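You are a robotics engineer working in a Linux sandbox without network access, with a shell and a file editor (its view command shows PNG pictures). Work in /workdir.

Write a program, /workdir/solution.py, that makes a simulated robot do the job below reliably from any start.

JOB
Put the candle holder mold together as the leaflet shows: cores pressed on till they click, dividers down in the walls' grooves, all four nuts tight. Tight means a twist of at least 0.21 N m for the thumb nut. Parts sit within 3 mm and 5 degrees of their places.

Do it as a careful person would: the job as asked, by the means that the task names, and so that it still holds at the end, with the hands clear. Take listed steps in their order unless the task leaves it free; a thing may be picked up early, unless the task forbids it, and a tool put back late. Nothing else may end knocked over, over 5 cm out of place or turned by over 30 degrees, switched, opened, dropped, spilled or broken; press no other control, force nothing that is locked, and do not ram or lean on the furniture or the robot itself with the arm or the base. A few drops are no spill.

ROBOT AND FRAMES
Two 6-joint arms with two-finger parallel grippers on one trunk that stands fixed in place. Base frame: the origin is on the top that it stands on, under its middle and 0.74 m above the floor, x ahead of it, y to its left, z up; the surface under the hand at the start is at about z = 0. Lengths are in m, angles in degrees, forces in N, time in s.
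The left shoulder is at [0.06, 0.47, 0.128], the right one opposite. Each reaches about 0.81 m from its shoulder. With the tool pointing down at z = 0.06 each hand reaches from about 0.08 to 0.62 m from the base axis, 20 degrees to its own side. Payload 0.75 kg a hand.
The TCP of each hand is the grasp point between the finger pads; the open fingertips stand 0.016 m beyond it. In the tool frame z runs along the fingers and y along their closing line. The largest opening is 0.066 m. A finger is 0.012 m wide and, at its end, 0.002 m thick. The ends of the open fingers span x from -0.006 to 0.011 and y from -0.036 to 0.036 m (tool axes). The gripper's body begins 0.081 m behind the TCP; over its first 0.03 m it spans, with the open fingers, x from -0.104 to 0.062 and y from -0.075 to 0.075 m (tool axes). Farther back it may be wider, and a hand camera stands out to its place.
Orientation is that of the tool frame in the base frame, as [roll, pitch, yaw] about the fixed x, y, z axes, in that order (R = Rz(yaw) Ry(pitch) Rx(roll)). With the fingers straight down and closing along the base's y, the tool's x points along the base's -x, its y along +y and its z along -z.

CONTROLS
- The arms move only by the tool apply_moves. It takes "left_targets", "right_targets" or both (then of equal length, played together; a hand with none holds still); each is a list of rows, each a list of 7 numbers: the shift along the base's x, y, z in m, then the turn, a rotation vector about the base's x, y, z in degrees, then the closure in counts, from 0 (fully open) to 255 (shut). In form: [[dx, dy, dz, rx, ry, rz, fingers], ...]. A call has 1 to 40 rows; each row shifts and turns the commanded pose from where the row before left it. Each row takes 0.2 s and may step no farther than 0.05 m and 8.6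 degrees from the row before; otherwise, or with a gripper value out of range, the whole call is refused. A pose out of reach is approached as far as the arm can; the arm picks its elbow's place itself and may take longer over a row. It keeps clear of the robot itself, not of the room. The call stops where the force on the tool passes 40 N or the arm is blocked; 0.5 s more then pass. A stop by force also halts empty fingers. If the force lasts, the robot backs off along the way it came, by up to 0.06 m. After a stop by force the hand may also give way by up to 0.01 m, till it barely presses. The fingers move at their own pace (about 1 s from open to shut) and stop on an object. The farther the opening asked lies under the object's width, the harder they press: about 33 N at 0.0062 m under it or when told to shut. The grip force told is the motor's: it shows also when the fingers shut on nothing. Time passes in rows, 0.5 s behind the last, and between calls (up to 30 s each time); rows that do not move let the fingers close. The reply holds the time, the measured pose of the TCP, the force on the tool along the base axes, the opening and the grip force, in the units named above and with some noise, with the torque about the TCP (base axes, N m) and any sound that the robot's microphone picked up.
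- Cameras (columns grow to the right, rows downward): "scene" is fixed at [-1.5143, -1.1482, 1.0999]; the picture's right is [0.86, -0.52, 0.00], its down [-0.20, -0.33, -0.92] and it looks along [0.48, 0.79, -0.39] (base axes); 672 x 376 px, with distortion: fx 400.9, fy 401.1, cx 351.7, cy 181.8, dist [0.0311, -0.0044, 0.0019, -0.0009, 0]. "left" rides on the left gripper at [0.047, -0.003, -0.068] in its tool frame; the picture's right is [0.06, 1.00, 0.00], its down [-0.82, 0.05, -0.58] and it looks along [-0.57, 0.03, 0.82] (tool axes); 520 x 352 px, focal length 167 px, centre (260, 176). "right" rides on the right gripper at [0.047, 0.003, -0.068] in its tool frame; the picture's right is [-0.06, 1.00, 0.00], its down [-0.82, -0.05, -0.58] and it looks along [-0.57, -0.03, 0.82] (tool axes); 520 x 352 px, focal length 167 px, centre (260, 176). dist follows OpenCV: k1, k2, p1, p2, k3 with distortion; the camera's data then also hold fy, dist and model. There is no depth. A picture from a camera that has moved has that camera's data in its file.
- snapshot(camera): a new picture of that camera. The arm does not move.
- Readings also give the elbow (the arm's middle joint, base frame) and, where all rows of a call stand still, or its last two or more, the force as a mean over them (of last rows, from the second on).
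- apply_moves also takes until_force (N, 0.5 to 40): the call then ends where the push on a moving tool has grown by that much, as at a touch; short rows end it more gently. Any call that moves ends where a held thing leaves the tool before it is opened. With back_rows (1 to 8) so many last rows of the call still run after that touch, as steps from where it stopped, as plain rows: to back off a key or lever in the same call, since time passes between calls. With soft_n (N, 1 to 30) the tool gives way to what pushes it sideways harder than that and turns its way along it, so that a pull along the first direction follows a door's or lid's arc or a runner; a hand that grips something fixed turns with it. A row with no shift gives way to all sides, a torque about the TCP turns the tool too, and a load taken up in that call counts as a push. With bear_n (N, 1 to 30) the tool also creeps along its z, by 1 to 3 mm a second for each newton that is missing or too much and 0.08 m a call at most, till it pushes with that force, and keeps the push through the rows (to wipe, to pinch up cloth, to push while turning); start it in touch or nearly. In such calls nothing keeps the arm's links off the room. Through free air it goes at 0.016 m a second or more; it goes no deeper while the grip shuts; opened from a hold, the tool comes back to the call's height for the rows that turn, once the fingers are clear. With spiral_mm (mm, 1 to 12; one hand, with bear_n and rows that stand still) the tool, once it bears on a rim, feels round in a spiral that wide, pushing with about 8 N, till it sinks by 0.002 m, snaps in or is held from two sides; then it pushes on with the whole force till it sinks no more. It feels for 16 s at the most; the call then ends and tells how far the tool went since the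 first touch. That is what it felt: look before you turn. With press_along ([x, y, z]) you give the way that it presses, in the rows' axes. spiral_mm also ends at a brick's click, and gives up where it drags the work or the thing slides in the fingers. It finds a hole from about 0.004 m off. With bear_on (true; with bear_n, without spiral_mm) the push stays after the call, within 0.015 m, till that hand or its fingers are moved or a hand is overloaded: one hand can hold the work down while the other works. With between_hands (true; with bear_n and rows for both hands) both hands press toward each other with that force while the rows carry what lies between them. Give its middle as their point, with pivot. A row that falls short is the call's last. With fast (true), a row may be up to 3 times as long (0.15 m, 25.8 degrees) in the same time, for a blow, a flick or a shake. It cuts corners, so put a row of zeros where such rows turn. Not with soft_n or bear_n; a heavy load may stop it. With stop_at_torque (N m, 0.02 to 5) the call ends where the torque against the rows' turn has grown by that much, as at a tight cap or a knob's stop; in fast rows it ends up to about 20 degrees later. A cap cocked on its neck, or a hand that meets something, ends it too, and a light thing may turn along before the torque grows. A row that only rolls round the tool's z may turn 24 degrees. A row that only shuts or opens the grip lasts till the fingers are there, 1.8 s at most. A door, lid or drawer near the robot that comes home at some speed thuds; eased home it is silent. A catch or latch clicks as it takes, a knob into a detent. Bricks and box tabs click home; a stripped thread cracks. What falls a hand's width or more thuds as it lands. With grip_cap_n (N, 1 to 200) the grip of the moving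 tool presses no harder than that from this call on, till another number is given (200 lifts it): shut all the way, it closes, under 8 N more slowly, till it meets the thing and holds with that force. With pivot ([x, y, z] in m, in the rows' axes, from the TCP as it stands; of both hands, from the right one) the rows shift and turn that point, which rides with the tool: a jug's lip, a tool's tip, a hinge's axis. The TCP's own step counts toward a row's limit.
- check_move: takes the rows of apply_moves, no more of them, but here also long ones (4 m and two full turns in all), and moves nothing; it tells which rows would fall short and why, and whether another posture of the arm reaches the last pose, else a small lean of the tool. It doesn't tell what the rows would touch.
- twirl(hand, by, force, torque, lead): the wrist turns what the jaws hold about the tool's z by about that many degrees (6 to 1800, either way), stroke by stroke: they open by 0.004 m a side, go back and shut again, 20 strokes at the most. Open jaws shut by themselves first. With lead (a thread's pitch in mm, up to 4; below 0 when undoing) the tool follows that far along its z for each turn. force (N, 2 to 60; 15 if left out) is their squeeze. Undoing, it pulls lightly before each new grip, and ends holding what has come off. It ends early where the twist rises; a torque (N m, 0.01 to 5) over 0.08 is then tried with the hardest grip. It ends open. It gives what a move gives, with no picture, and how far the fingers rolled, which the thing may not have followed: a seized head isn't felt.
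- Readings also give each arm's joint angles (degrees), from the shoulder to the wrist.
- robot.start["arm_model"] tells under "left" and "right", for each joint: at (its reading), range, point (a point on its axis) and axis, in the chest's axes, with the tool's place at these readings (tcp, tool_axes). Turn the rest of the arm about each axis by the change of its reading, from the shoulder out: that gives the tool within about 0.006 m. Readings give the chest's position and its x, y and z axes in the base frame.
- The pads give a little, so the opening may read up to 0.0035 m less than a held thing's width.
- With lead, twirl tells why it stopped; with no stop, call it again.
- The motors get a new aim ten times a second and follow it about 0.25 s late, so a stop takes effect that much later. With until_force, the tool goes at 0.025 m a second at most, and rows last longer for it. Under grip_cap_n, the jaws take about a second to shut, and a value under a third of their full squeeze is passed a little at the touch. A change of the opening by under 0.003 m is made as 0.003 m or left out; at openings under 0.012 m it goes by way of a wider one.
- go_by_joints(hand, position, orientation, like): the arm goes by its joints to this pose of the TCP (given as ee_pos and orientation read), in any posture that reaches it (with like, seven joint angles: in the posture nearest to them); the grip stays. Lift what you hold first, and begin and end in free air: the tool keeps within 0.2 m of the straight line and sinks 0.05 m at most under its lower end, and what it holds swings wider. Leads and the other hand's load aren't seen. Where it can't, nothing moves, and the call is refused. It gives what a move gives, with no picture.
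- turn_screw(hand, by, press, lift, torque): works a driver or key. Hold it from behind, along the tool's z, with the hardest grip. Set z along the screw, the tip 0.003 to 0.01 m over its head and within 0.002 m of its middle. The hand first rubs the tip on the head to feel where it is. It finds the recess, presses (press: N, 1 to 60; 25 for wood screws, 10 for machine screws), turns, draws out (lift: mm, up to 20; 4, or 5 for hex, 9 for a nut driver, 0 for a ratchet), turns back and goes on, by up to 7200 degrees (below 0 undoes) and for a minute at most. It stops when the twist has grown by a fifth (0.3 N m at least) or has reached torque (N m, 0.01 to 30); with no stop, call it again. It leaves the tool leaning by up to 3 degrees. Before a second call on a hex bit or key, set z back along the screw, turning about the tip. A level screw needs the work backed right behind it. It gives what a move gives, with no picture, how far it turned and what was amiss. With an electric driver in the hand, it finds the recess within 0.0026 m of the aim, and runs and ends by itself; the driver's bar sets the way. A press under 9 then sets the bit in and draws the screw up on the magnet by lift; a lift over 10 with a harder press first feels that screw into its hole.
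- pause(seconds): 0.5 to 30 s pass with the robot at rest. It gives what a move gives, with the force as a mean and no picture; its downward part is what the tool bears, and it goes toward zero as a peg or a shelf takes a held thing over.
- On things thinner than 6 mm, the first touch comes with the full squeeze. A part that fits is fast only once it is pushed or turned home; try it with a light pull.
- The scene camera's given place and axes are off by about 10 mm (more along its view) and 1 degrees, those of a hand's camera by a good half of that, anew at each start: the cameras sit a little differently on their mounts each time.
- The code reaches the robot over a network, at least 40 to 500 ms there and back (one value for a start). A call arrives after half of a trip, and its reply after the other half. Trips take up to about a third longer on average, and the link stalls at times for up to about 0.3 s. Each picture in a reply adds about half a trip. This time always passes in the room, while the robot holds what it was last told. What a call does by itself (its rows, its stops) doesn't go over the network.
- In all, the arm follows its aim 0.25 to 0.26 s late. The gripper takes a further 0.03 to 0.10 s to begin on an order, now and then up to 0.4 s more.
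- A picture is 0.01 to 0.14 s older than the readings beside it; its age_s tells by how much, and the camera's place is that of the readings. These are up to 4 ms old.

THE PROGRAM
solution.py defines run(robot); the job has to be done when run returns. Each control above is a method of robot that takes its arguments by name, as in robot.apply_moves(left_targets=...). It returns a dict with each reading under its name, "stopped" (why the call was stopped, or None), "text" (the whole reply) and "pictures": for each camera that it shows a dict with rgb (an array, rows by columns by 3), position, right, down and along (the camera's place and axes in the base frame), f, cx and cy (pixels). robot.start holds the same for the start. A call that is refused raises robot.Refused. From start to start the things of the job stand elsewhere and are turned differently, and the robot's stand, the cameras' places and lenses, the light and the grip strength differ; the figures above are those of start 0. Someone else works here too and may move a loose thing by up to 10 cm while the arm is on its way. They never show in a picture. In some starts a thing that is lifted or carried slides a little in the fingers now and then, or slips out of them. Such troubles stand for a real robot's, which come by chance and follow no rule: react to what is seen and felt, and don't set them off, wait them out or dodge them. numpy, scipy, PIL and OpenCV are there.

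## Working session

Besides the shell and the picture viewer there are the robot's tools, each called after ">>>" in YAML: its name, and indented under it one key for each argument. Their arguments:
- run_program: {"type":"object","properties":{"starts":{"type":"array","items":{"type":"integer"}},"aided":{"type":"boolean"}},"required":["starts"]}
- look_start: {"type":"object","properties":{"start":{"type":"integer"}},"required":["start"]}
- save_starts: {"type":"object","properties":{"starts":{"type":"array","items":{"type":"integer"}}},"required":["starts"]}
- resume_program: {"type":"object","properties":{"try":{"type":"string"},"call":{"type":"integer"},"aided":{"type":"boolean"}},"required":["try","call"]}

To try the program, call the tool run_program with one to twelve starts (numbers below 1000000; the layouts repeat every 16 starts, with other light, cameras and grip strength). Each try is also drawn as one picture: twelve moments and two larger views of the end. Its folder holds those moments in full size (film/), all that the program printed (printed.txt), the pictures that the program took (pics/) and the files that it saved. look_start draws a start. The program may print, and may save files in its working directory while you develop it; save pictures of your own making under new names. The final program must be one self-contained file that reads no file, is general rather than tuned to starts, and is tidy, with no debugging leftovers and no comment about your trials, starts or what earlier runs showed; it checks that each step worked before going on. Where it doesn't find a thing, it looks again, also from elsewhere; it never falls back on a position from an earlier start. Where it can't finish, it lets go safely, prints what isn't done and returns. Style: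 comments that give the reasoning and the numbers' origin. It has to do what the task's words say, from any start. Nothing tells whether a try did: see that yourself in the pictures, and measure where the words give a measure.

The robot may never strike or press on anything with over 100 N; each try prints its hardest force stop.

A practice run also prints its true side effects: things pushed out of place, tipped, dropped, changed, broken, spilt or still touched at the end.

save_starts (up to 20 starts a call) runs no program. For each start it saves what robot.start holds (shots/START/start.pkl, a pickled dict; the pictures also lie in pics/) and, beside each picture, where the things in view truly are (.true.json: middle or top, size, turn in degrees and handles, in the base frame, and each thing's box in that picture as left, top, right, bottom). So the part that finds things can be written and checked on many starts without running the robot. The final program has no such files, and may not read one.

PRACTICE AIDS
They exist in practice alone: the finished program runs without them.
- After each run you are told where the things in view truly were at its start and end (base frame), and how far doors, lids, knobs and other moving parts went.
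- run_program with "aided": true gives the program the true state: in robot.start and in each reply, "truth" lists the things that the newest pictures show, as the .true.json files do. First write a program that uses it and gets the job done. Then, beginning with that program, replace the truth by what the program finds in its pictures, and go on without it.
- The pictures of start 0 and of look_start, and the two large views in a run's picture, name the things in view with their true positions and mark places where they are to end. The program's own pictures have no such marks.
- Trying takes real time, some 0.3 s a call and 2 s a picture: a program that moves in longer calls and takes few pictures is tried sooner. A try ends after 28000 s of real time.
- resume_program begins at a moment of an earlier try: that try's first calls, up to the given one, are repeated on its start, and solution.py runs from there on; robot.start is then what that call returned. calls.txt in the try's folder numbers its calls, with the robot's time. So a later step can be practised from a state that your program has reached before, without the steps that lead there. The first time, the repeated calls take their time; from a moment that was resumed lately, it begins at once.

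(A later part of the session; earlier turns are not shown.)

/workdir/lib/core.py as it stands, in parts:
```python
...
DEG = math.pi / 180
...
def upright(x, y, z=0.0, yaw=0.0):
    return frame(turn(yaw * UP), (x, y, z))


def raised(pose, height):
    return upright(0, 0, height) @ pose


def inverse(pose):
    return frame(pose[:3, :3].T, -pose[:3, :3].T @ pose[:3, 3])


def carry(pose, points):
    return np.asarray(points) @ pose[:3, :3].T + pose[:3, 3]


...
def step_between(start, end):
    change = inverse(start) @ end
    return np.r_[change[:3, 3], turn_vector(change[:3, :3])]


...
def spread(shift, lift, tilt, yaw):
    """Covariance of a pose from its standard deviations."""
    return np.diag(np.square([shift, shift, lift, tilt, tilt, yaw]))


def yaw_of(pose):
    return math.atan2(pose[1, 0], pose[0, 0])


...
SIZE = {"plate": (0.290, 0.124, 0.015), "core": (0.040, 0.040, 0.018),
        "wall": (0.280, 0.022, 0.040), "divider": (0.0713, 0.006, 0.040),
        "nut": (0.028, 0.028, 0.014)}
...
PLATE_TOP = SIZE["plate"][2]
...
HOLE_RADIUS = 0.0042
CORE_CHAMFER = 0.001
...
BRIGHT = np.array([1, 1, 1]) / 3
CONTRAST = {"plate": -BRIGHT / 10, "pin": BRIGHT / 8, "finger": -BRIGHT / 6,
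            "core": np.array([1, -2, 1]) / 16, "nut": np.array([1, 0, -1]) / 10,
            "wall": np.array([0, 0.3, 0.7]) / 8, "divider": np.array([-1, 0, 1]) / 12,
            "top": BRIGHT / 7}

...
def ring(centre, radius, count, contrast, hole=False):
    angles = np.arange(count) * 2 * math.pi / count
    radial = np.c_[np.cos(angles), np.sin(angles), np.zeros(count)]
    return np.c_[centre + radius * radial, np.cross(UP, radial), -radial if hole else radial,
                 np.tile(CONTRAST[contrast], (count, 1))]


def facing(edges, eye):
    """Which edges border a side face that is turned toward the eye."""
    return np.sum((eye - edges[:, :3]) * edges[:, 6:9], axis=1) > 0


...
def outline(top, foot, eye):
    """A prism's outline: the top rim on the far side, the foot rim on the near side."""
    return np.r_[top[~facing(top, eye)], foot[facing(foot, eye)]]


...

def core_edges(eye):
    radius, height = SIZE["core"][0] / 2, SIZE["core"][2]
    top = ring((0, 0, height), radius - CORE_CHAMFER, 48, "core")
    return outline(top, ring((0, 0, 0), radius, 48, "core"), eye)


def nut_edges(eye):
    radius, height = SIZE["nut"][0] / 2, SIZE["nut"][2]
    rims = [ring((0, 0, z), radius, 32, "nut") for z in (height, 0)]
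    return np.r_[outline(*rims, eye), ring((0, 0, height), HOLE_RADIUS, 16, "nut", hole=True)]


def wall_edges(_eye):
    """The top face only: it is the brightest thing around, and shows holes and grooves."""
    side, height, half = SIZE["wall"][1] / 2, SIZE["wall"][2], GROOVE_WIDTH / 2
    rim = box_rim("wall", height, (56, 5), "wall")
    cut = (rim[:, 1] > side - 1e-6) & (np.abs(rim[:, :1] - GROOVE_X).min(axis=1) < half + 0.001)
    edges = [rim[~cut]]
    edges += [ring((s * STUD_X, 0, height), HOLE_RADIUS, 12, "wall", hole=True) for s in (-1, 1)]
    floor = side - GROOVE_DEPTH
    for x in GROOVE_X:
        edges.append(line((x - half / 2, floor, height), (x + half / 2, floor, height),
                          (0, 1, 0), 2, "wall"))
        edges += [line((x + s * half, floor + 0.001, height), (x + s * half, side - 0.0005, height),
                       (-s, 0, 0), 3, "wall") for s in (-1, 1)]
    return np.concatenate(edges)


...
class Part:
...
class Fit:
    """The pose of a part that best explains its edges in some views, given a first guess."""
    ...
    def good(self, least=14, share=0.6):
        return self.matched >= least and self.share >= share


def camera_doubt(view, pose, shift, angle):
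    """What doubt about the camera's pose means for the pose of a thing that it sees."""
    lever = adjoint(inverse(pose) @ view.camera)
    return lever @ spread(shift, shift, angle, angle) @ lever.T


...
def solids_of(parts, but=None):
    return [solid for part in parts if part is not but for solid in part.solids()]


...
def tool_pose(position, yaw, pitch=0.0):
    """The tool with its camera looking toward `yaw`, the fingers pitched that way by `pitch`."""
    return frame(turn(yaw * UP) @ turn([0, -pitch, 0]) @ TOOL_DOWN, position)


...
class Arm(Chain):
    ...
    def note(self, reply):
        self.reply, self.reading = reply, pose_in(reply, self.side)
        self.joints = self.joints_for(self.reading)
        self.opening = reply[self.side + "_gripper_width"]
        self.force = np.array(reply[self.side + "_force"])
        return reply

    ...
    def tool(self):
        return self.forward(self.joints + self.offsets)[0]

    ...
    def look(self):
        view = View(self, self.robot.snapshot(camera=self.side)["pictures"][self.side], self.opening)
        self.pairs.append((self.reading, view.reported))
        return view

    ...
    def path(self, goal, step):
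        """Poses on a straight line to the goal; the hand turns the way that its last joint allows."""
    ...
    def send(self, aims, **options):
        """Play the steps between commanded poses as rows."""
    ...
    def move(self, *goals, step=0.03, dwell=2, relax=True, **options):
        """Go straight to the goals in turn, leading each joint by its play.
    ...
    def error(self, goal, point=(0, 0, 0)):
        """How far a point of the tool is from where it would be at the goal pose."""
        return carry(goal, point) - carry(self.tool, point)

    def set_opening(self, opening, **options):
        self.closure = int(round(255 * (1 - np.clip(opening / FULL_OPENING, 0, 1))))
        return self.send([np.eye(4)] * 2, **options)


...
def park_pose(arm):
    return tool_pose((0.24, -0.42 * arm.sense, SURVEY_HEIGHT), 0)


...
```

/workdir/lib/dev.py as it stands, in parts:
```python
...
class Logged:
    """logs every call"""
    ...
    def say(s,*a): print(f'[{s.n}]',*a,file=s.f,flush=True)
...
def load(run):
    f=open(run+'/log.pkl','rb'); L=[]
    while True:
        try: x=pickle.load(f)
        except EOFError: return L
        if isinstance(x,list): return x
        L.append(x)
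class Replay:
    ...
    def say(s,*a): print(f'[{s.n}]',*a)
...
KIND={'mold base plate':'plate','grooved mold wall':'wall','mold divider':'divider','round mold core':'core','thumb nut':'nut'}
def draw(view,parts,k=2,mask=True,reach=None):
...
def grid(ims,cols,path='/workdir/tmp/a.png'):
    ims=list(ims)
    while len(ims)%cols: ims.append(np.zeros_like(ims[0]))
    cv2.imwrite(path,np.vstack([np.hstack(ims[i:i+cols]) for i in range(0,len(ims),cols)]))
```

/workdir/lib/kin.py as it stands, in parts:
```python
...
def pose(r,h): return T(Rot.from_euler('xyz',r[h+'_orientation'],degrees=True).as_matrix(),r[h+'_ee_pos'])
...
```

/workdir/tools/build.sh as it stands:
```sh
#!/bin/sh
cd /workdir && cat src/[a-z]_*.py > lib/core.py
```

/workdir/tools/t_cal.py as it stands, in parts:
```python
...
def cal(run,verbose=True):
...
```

View /workdir/tmp/a.png

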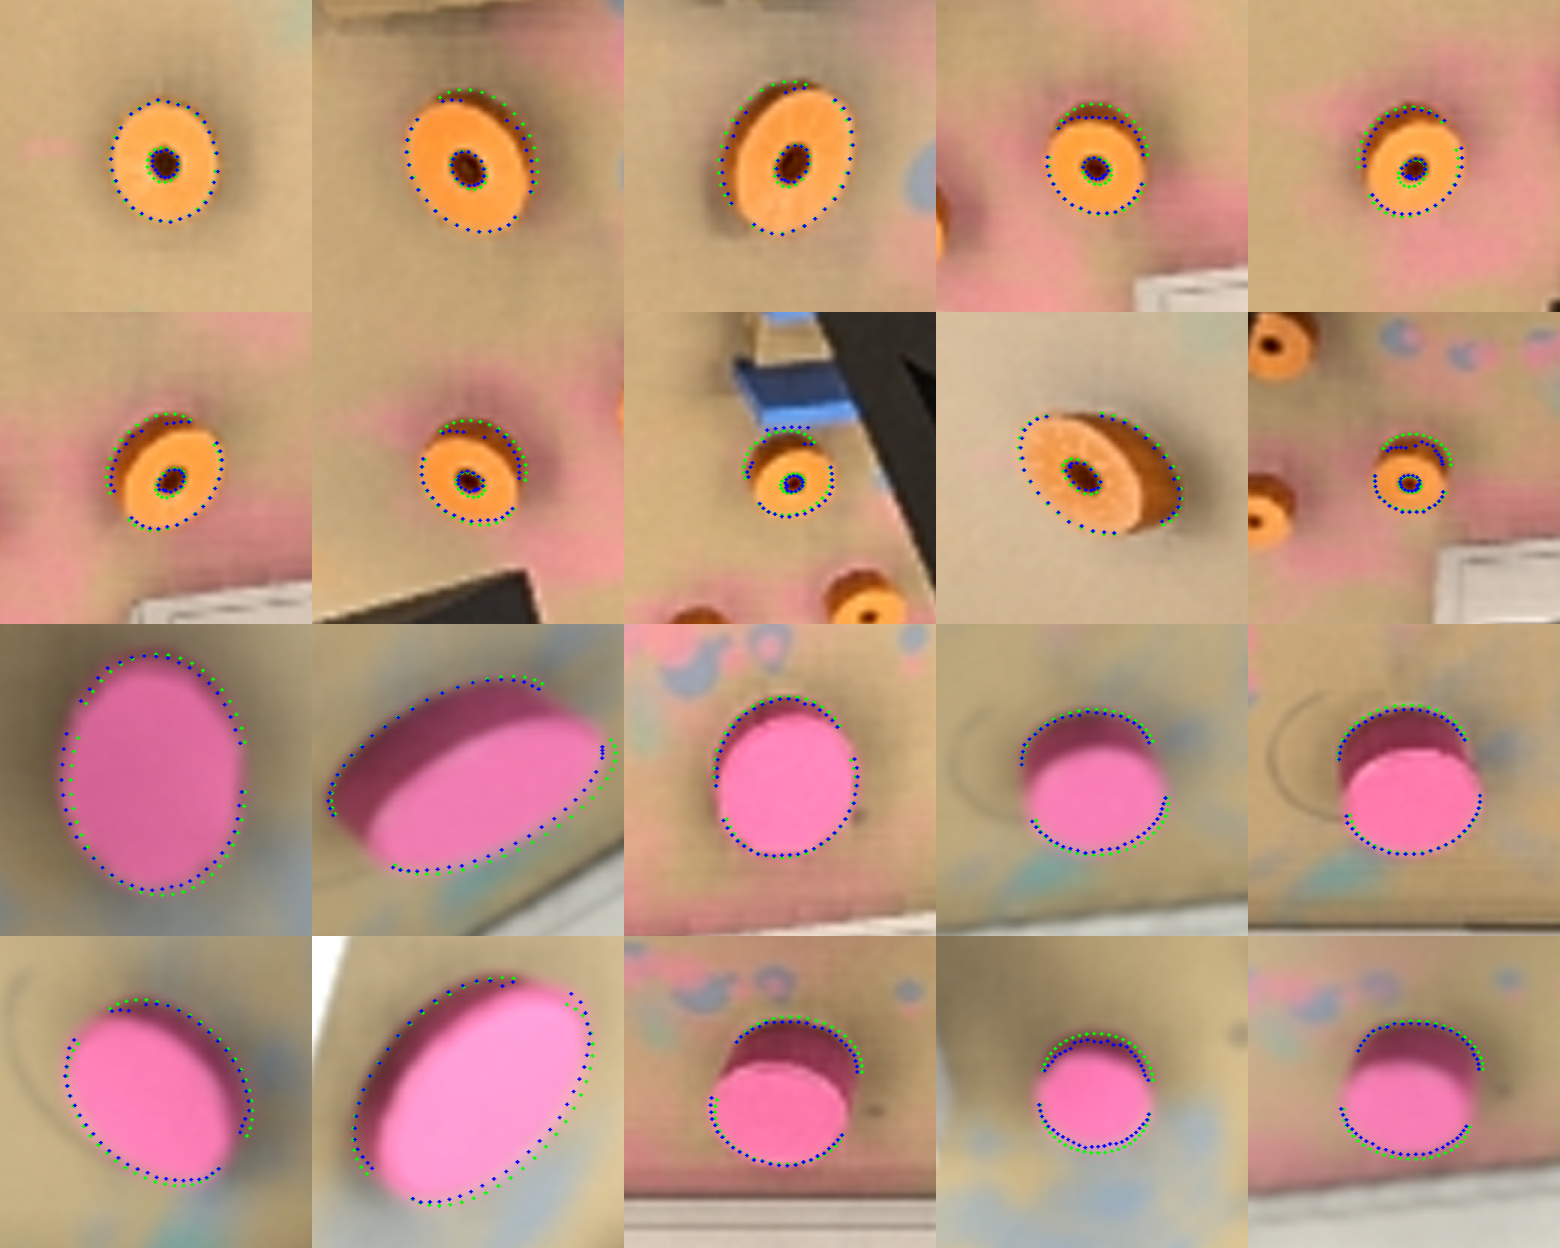

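```bash
cd /workdir; python - <<'EOF'
import re
s=open('src/b_parts.py').read()
a=s.index('def core_edges'); b=s.index('def wall_edges')
s=s[:a]+'''def core_edges(eye):
    radius, height = SIZE["core"][0] / 2, SIZE["core"][2]
    far = ring((0, 0, height), radius - CORE_CHAMFER, 48, "core")
    near = ring((0, 0, height - CORE_CHAMFER), radius, 48, "lit pink")
    return np.r_[outline(far, ring((0, 0, 0), radius, 24, "core"), eye), near[facing(near, eye)]]


def nut_edges(eye):
    radius, height = SIZE["nut"][0] / 2, SIZE["nut"][2]
    top, foot = ring((0, 0, height), radius, 32, "nut"), ring((0, 0, 0), radius, 16, "nut foot")
    top[facing(top, eye), 9:] = CONTRAST["lit orange"]
    hole = ring((0, 0, height), HOLE_RADIUS, 16, "lit orange", hole=True)
    return np.r_[top, foot[facing(foot, eye)], hole]


'''+s[b:]
s=s.replace('''            "top": BRIGHT / 7}''','''            "nut foot": np.array([0.3, 0, -1]) / 8, "lit orange": np.array([1, 0.5, -1]) / 12,
            "lit pink": BRIGHT / 6, "top": BRIGHT / 7}''')
open('src/b_parts.py','w').write(s)
EOF
tools/build.sh
cat >> lib/dev.py <<'EOF'
def state(run,R):
    """calibrated arms and parts of a survey-only run"""
    import sys,io,contextlib; p=f'/workdir/tmp/{run}.pkl'
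    if not os.path.exists(p):
        sys.path.insert(0,'/workdir/tools'); import t_cal
        with contextlib.redirect_stdout(io.StringIO()): arms,V,parts=t_cal.cal('/workdir/runs/'+run)
        for a in arms: a.robot=None
        pickle.dump((arms,V,parts),open(p,'wb'))
    arms,V,parts=pickle.load(open(p,'rb'))
    for a in arms:
        a.robot=R
        if R and 'left_ee_pos' in R.start: a.note(R.start)
    return arms,V,parts
EOF
python - <<'EOF'
import sys; sys.path.insert(0,'tools')
import t_cal
t_cal.cal('runs/008_start13')
import dev; dev.state('008_start8',None)
EOF
cat > solution.py <<'EOF'
import sys; sys.path.insert(0,'/workdir/lib')
from core import *
import dev,pickle
def run(robot):
    R=dev.Logged(robot); (L,Rt),V,parts=dev.state('008_start8',R); out=[]
    # the right camera looks level at the left hand
    Rt.move(tool_pose((0.25,-0.17,0.2),90*DEG,50*DEG))
    for yaw,op in ((0,.066),(-90,.066),(-180,.066),(-180,.02),(-90,.02)):
        L.move(tool_pose((0.25,0.03,0.16),yaw*DEG)); L.set_opening(op)
        v=Rt.look(); out.append((v.raw,v.camera,L.tool,op))
    L.set_opening(.066); Rt.move(park_pose(Rt))
    pickle.dump(out,open('hand.pkl','wb'))
EOF
```

```text
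left [0.85 0.84 0.83] [ 44.78   2.56 -66.88]
right [0.84 0.87 0.87] [ 42.45   3.37 -73.47]
rough [240. -40.] 48.0 1.915748119354248
[ 0.81 -0.51  0.47] [ 47.14  -2.72 -68.3 ]
[ 0.   -0.89 -0.2 ] [ 48.32   2.79 -67.98]
good [0, 0, 0, 1, 1, 1, 1, 1, 1, 1, 1, 0, 0, 1, 1, 1, 1, 1, 1, 1] 3.3623507022857666
left [ 0.16  0.06  0.37 -0.16 -0.96 -2.2 ] [ 44.92   2.74 -66.88] [-0.93  0.66  0.11]
right [-1.17 -0.17 -0.09  2.75  0.41  1.1 ] [ 42.41   3.12 -73.63] [ 0.12 -0.08 -0.06]
wall 2 6.3
core 3 7.8
nut 4 9.4
divider 4 11.2
left [ 0.23  0.18  0.02 -0.09 -0.61 -1.98] [ 44.91   2.79 -66.94] [-0.92  0.63  0.11]
right [-1.18 -0.45  0.3   2.94  0.06  1.  ] [ 42.33   3.2  -73.43] [ 0.12 -0.13 -0.06]
12.966056108474731
plate [230. -39.] [0.53 0.78] 179.9 1596 0.86
wall [284. 156.] [0.87 0.7 ] 0.3 1210 0.9
wall [293. 277.] [1.76 0.49] -0.4 797 0.89
core [ 488. -128.] [0.95 0.55]  500 0.88
core [419. 363.] [ 1.15 -0.56]  237 0.8
core [471.  23.] [0.71 1.1 ]  499 0.79
nut [ 251. -394.] [-0.43  0.88]  192 0.86
nut [ 427. -266.] [0.44 0.65]  366 0.9
nut [ 495. -231.] [0.5  0.84]  528 0.95
nut [ 508. -297.] [1.53 0.02]  424 0.87
divider [ 308. -254.] [0.52 1.3 ] 179.9 368 0.93
divider [ 344. -254.] [0.7  0.59] -179.8 266 0.94
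divider [ 271. -254.] [0.42 1.22] 179.9 464 0.91
divider [ 379. -254.] [0.33 0.68] 180.0 398 0.94
```

>>> resume_program:
  try: "008_start8"
  call: 46
  aided: true

```text
start 8: the program ran to its end; ended at 123 s after 18 calls; force stops 0; side effects: none; picture: runs/009_start8/film.png
truly, at the start (base frame, m): mold base plate middle [0.19, 0.069, 0.038], turned -90.0 degrees; grooved mold wall middle [0.458, 0.238, 0.02], turned 0.0 degrees; grooved mold wall middle [0.251, 0.317, 0.02], turned -166.0 degrees; mold divider middle [0.221, -0.205, 0.026], turned -90.0 degrees; mold divider middle [0.257, -0.205, 0.026], turned -90.0 degrees; mold divider middle [0.293, -0.205, 0.026], turned -90.0 degrees; mold divider middle [0.329, -0.205, 0.026], turned -90.0 degrees; round mold core middle [0.376, -0.015, 0.009], turned -74.0 degrees; round mold core middle [0.145, -0.174, 0.009], turned 143.0 degrees; round mold core middle [0.378, 0.052, 0.009], turned -79.0 degrees; thumb nut middle [0.36, -0.116, 0.007], turned 68.0 degrees; thumb nut middle [0.384, -0.253, 0.007], turned -163.0 degrees; thumb nut middle [0.325, -0.296, 0.007], turned 44.0 degrees; thumb nut middle [0.401, -0.171, 0.007], turned -120.0 degrees; leaflet middle [0.569, -0.021, 0.133], turned -94.0 degrees; large mixing cup middle [0.57, -0.44, 0.054], turned 131.0 degrees
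truly, at the end (base frame, m): mold base plate middle [0.19, 0.069, 0.038], turned -90.0 degrees; grooved mold wall middle [0.458, 0.238, 0.02], turned 0.0 degrees; grooved mold wall middle [0.251, 0.317, 0.02], turned -166.0 degrees; mold divider middle [0.221, -0.205, 0.026], turned -90.0 degrees; mold divider middle [0.257, -0.205, 0.026], turned -90.0 degrees; mold divider middle [0.293, -0.205, 0.026], turned -90.0 degrees; mold divider middle [0.329, -0.205, 0.026], turned -90.0 degrees; round mold core middle [0.376, -0.015, 0.009], turned -74.0 degrees; round mold core middle [0.145, -0.174, 0.009], turned 143.0 degrees; round mold core middle [0.378, 0.052, 0.009], turned -79.0 degrees; thumb nut middle [0.36, -0.116, 0.007], turned 68.0 degrees; thumb nut middle [0.384, -0.253, 0.007], turned -163.0 degrees; thumb nut middle [0.325, -0.296, 0.007], turned 44.0 degrees; thumb nut middle [0.401, -0.171, 0.007], turned -120.0 degrees; leaflet middle [0.569, -0.021, 0.133], turned -94.0 degrees; large mixing cup middle [0.57, -0.44, 0.054], turned 131.0 degrees
```

```bash
cd /workdir; cat runs/009_start8/log.txt; python - <<'EOF'
import sys; sys.path.insert(0,'lib')
from core import *
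import pickle,dev
out=pickle.load(open('runs/009_start8/hand.pkl','rb')); ims=[]
for raw,C,Tl,op in out:
    k=4; im=cv2.resize(np.uint8(255*(raw[:,:,::-1]/255.)**.6),None,fx=k,fy=k,interpolation=cv2.INTER_CUBIC); L=inverse(C)@Tl
    def P(X): X=carry(L,X); u=X[:2]/X[2]*166.9+[259.5,175.5]; return tuple(np.int32((u+.5)*k))
    e=inverse(L)[:3,3]; ax=0 if abs(e[1])>abs(e[0]) else 1
    for a in np.arange(-.1,.101,.02):
        for z in np.arange(-.14,.021,.02):
            X=[0,0,z]; X[ax]=a; cv2.circle(im,P(X),2,(0,0,255) if abs(a)<1e-6 or abs(z)<1e-6 else (0,255,255),-1)
    ims.append(im[::-1,::-1][150:1050,640:1440])
dev.grid(ims[:4],2)
EOF
```

```text
(no output)
```

View /workdir/tmp/a.png

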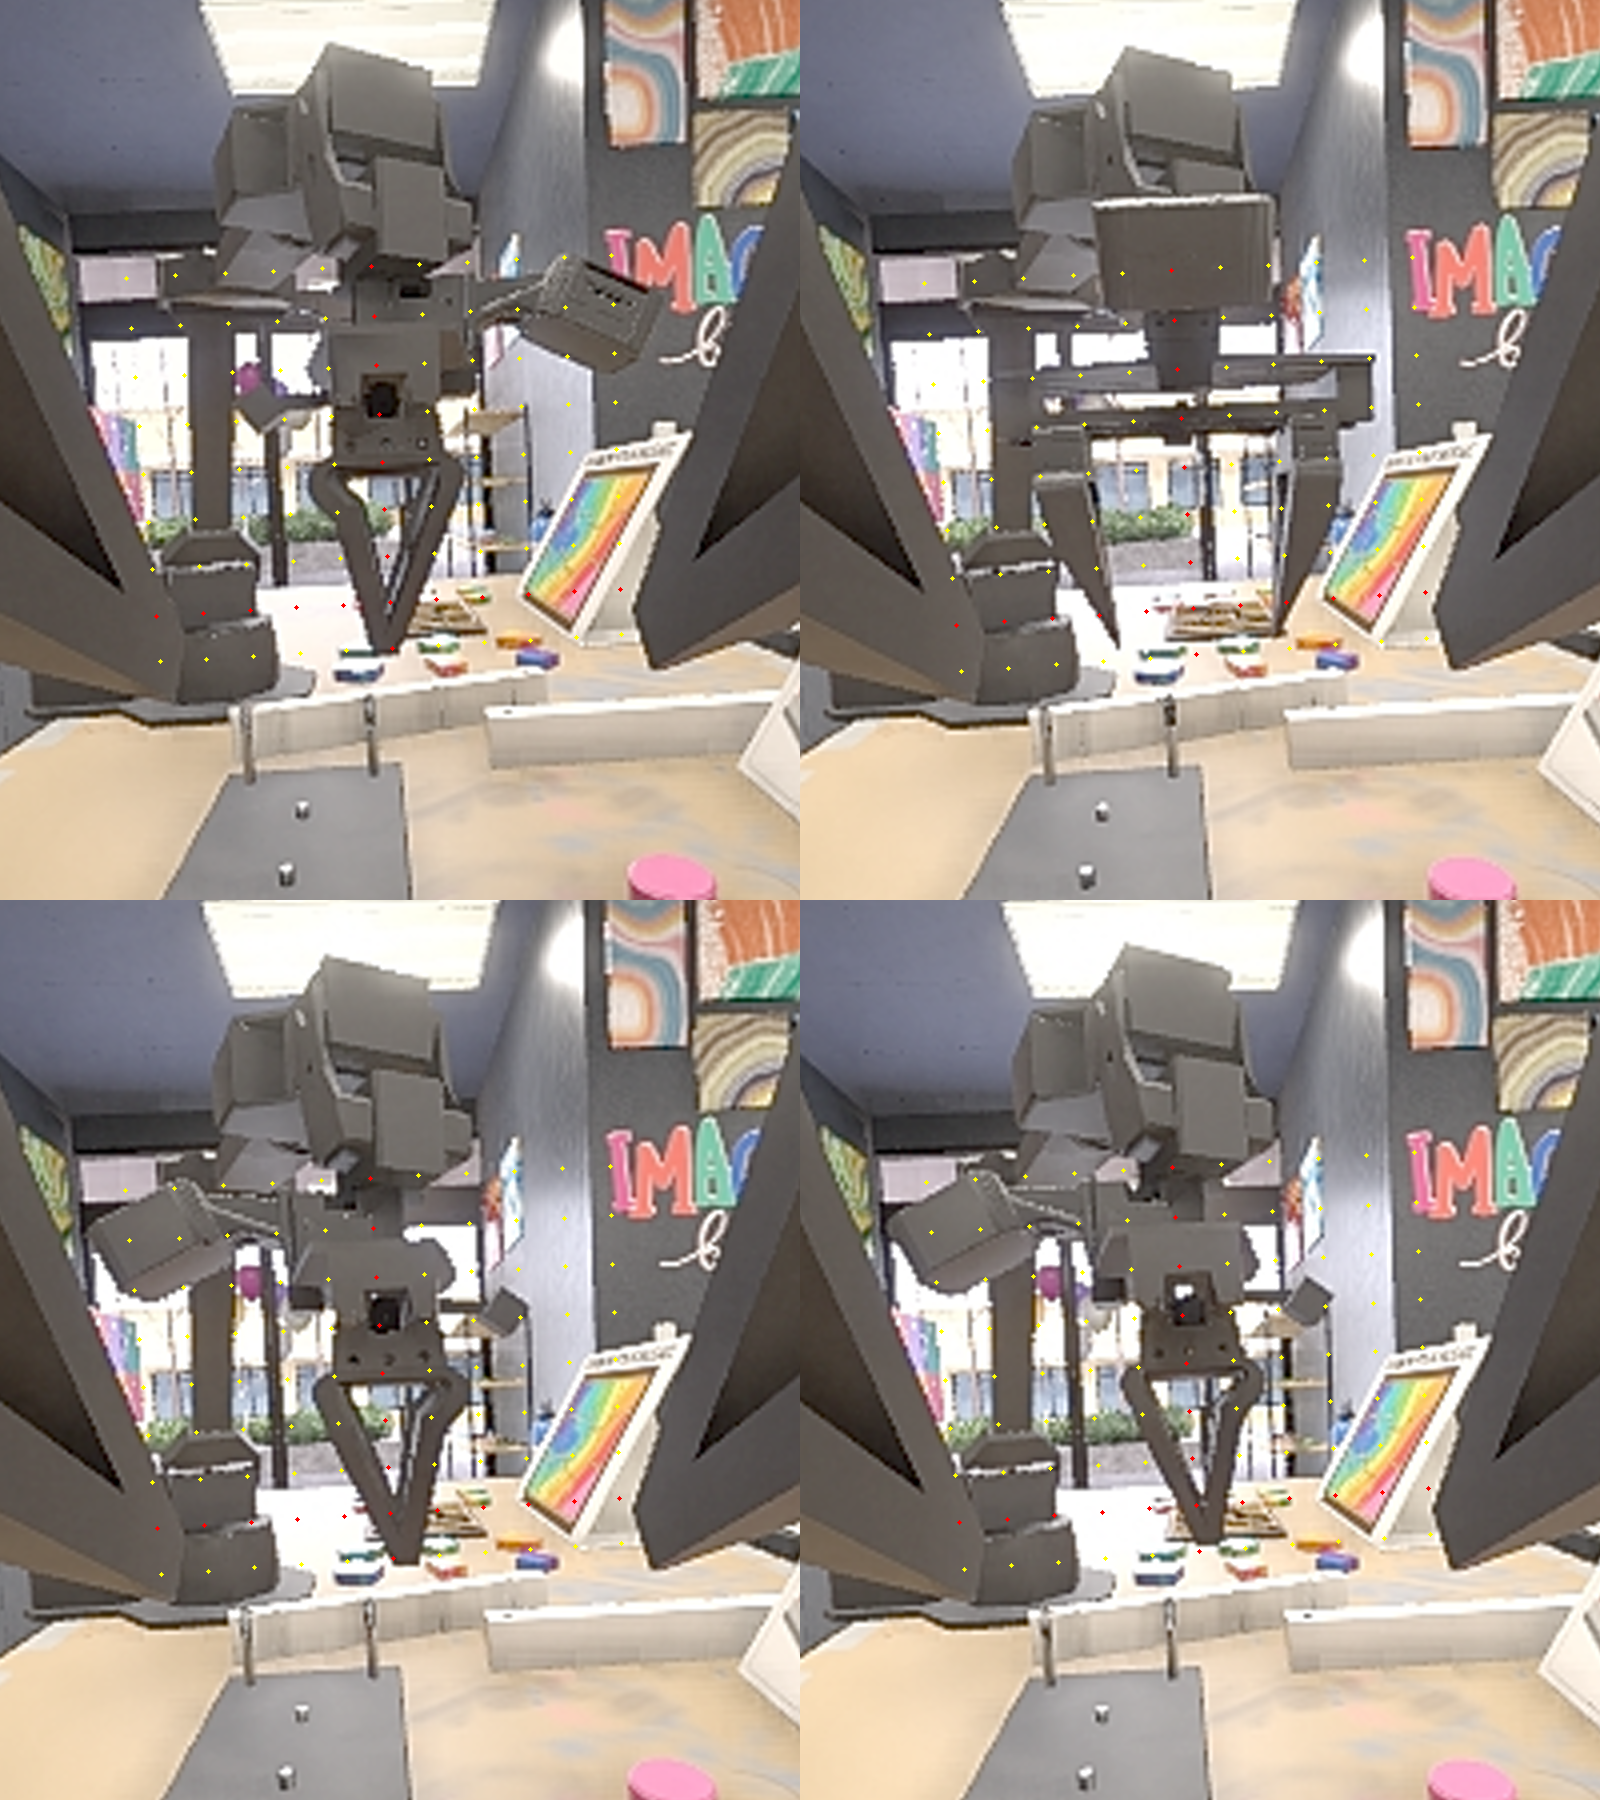

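```bash
cd /workdir
cat > lib/ex.py <<'EOF'
from core import *
import dev,pickle
def near(parts,kind,x,y): return min([p for p in parts if p.kind==kind],key=lambda p:np.hypot(p.pose[0,3]-x,p.pose[1,3]-y))
class Ex:
    def __init__(s,robot,run):
        s.R=dev.Logged(robot); s.arms,s.V,s.parts=dev.state(run,s.R); s.L,s.Rt=s.arms; s.say=s.R.say; s.plate=s.parts[0]; s.shots=[]; s.held=None
    def st(s,a,tag,goal=None):
        e='' if goal is None else f'err {a.error(goal)*1e3} {step_between(a.tool,goal)[3:]/DEG}'
        s.say(tag,'tcp',a.tool[:3,3]*1e3,e,'F',a.force,'op',a.opening*1e3,a.reply[a.side+'_grasp_force'],'t',a.reply['time_s'])
    def truth(s,kind,pose):
        c=[t for t in s.R.truth if dev.KIND.get(t['name'])==kind]
        if c: t=min(c,key=lambda t:np.linalg.norm(t['centre']-pose[:3,3])); s.say('   truth',kind,t['centre'],t['yaw'],t['tilt'],t['foot_top_z'])
    def keep(s,v,tag):
        s.shots.append((tag,v,[Part(p.kind,p.pose.copy()) for p in s.parts])); cv2.imwrite(f'v{s.R.n:03d}_{tag}.png',dev.draw(v,s.parts,2,reach=2))
    def locate(s,v,p,shift=.004,reaches=(10,5,3,2)):
        cov=spread(shift,.0003,.05*DEG,shift*8)+camera_doubt(v,p.pose,.0005,.15*DEG)
        f=Fit(p,[v],p.pose,cov,reaches,solids_of(s.parts,p)); d=step_between(p.pose,f.pose)
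        s.say('locate',p.kind,d[:3]*1e3,d[3:]/DEG,f.matched,f.expected,'sd',np.sqrt(np.diag(f.covariance))[:3]*1e3)
        if f.good(): p.pose=f.pose
        return f
    def inhand(s,v,p):
        g=v.tool@s.held
        f=Fit(p,[v],g,spread(.002,.002,1.5*DEG,1*DEG),(10,5,3,2),solids_of(s.parts,p)); d=step_between(g,f.pose)
        s.say('inhand',p.kind,d[:3]*1e3,d[3:]/DEG,f.matched,f.expected,'sd',np.sqrt(np.diag(f.covariance))*[1e3,1e3,1e3,57,57,57])
        if f.good(): s.held=inverse(v.tool)@f.pose
        p.pose=v.tool@s.held
    def settle(s,a,goal,tol=.0004,n=4,dwell=8):
        for i in range(n):
            if np.linalg.norm(a.error(goal)[:2])<tol and abs(a.error(goal)[2])<3*tol: break
            a.move(goal,dwell=dwell); s.st(a,' settle',goal)
    def pick(s,a,p,grip,opening,yaw=None):
        """grip: tool in the part's level frame"""
        G=lambda:upright(*p.pose[:3,3],yaw_of(p.pose) if yaw is None else yaw)@grip
        hi=G(); hi[2,3]=.14; a.closure=int(255*(1-opening/.066))
        a.move(hi,raised(G(),.045)); s.st(a,'above',raised(G(),.045))
        v=a.look(); s.locate(v,p); s.keep(v,'above')
        a.move(raised(G(),.02)); s.st(a,'lower',raised(G(),.02))
        a.move(G(),step=.01); s.st(a,'at',G()); s.settle(a,G(),.0007,2,4)
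        s.held=inverse(a.tool)@p.pose
        a.set_opening(0); s.st(a,'shut',G()); s.held[1,3]=0
        a.move(raised(G(),.05),step=.015); s.st(a,'lifted',raised(G(),.05))
        v=a.look(); s.inhand(v,p); s.keep(v,'held'); s.truth(p.kind,p.pose)
    def over(s,a,p,place,lifts):
        """place(): the part's final pose"""
        goal=lambda h:raised(place(),h)@inverse(s.held)
        hi=goal(0); hi[2,3]=max(.14,goal(lifts[0])[2,3]); up=a.tool; up[2,3]=hi[2,3]
        a.move(up,hi)
        for h in lifts:
            a.move(goal(h),step=.015); s.st(a,f'over {h}',goal(h))
            v=a.look(); p.pose=v.tool@s.held; s.inhand(v,p); s.locate(v,s.plate,.002,(5,3,2)); s.keep(v,'over'); s.truth(p.kind,p.pose)
        return goal
    def save(s):
        for a in s.arms: a.robot=None
        pickle.dump((s.shots,s.held),open('shots.pkl','wb'))
EOF
cat > solution.py <<'EOF'
import sys; sys.path.insert(0,'/workdir/lib')
from ex import *
def run(robot):
    E=Ex(robot,'008_start8')
    for a,xy,pin,yaw,mode in ((E.L,(.378,.052),.069,-50,0),(E.L,(.376,-.015),0,-50,1),(E.Rt,(.145,-.174),-.069,70,2)):
        p=near(E.parts,'core',*xy); yaw*=DEG
        E.pick(a,p,tool_pose((0.002,0,.020),0),.066,yaw)
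        sg=np.sign(E.plate.pose[1,0]); rel=yaw-yaw_of(E.plate.pose)
        place=lambda:E.plate.pose@upright(pin*sg,0,PLATE_TOP,yaw_of(inverse(E.plate.pose)@upright(0,0,0,yaw_of(p.pose))))
        goal=E.over(a,p,place,(.05,.016))
        g=goal(.013); E.settle(a,g)
        if mode==2: g=upright(.003,0,0)@g; E.settle(a,g)
        if mode==0:
            for h in (.008,.004,0,-.004,-.008,-.012,-.016,-.02):
                a.send([np.eye(4),upright(0,0,-.004)]+[upright(0,0,-.004)]*2); E.st(a,f'down {h}',goal(0))
        else:
            a.move(raised(g,-.008),step=.003,relax=False,until_force=6); E.st(a,'touch',goal(0))
            a.send([np.eye(4)]*6,bear_n=20,spiral_mm=4); E.st(a,'spiral',goal(0))
        a.slack[:]=0
        v=a.look(); E.inhand(v,p); E.keep(v,'pressed'); E.truth('core',p.pose)
        a.set_opening(.056); E.st(a,'open',goal(0))
        a.move(raised(a.tool,.06)); E.st(a,'up')
        v=a.look(); p.pose=place(); E.locate(v,E.plate); E.locate(v,p); E.keep(v,'done'); E.truth('core',p.pose); E.truth('plate',p.pose)
        if mode==1: a.move(raised(a.tool,.05),park_pose(a))
    a.move(raised(a.tool,.05),park_pose(a))
    E.save()
EOF
```

```text
(no output)
```

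>>> resume_program:
  try: "008_start8"
  call: 46
  aided: true

```text
start 8: the program ran to its end; ended at 257 s after 81 calls; force stops 0; side effects: none; picture: runs/010_start8/film.png
truly, at the start (base frame, m): mold base plate middle [0.19, 0.069, 0.038], turned -90.0 degrees; grooved mold wall middle [0.458, 0.238, 0.02], turned 0.0 degrees; grooved mold wall middle [0.251, 0.317, 0.02], turned -166.0 degrees; mold divider middle [0.221, -0.205, 0.026], turned -90.0 degrees; mold divider middle [0.257, -0.205, 0.026], turned -90.0 degrees; mold divider middle [0.293, -0.205, 0.026], turned -90.0 degrees; mold divider middle [0.329, -0.205, 0.026], turned -90.0 degrees; round mold core middle [0.376, -0.015, 0.009], turned -74.0 degrees; round mold core middle [0.145, -0.174, 0.009], turned 143.0 degrees; round mold core middle [0.378, 0.052, 0.009], turned -79.0 degrees; thumb nut middle [0.36, -0.116, 0.007], turned 68.0 degrees; thumb nut middle [0.384, -0.253, 0.007], turned -163.0 degrees; thumb nut middle [0.325, -0.296, 0.007], turned 44.0 degrees; thumb nut middle [0.401, -0.171, 0.007], turned -120.0 degrees; leaflet middle [0.569, -0.021, 0.133], turned -94.0 degrees; large mixing cup middle [0.57, -0.44, 0.054], turned 131.0 degrees
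truly, at the end (base frame, m): mold base plate middle [0.191, 0.078, 0.038], turned -90.0 degrees; grooved mold wall middle [0.458, 0.238, 0.02], turned 0.0 degrees; grooved mold wall middle [0.251, 0.317, 0.02], turned -166.0 degrees; mold divider middle [0.221, -0.205, 0.026], turned -90.0 degrees; mold divider middle [0.257, -0.205, 0.026], turned -90.0 degrees; mold divider middle [0.293, -0.205, 0.026], turned -90.0 degrees; mold divider middle [0.329, -0.205, 0.026], turned -90.0 degrees; round mold core middle [0.195, 0.082, 0.032], turned -84.0 degrees; round mold core middle [0.191, 0.009, 0.026], turned 143.0 degrees; round mold core middle [0.196, 0.131, 0.031], turned -81.0 degrees; thumb nut middle [0.36, -0.116, 0.007], turned 68.0 degrees; thumb nut middle [0.384, -0.253, 0.007], turned -163.0 degrees; thumb nut middle [0.325, -0.296, 0.007], turned 44.0 degrees; thumb nut middle [0.401, -0.171, 0.007], turned -120.0 degrees; poured mosaic piece middle [0.21, 0.504, 0.008], turned -120.0 degrees; poured mosaic piece middle [0.316, 0.506, 0.008], turned -75.0 degrees
```

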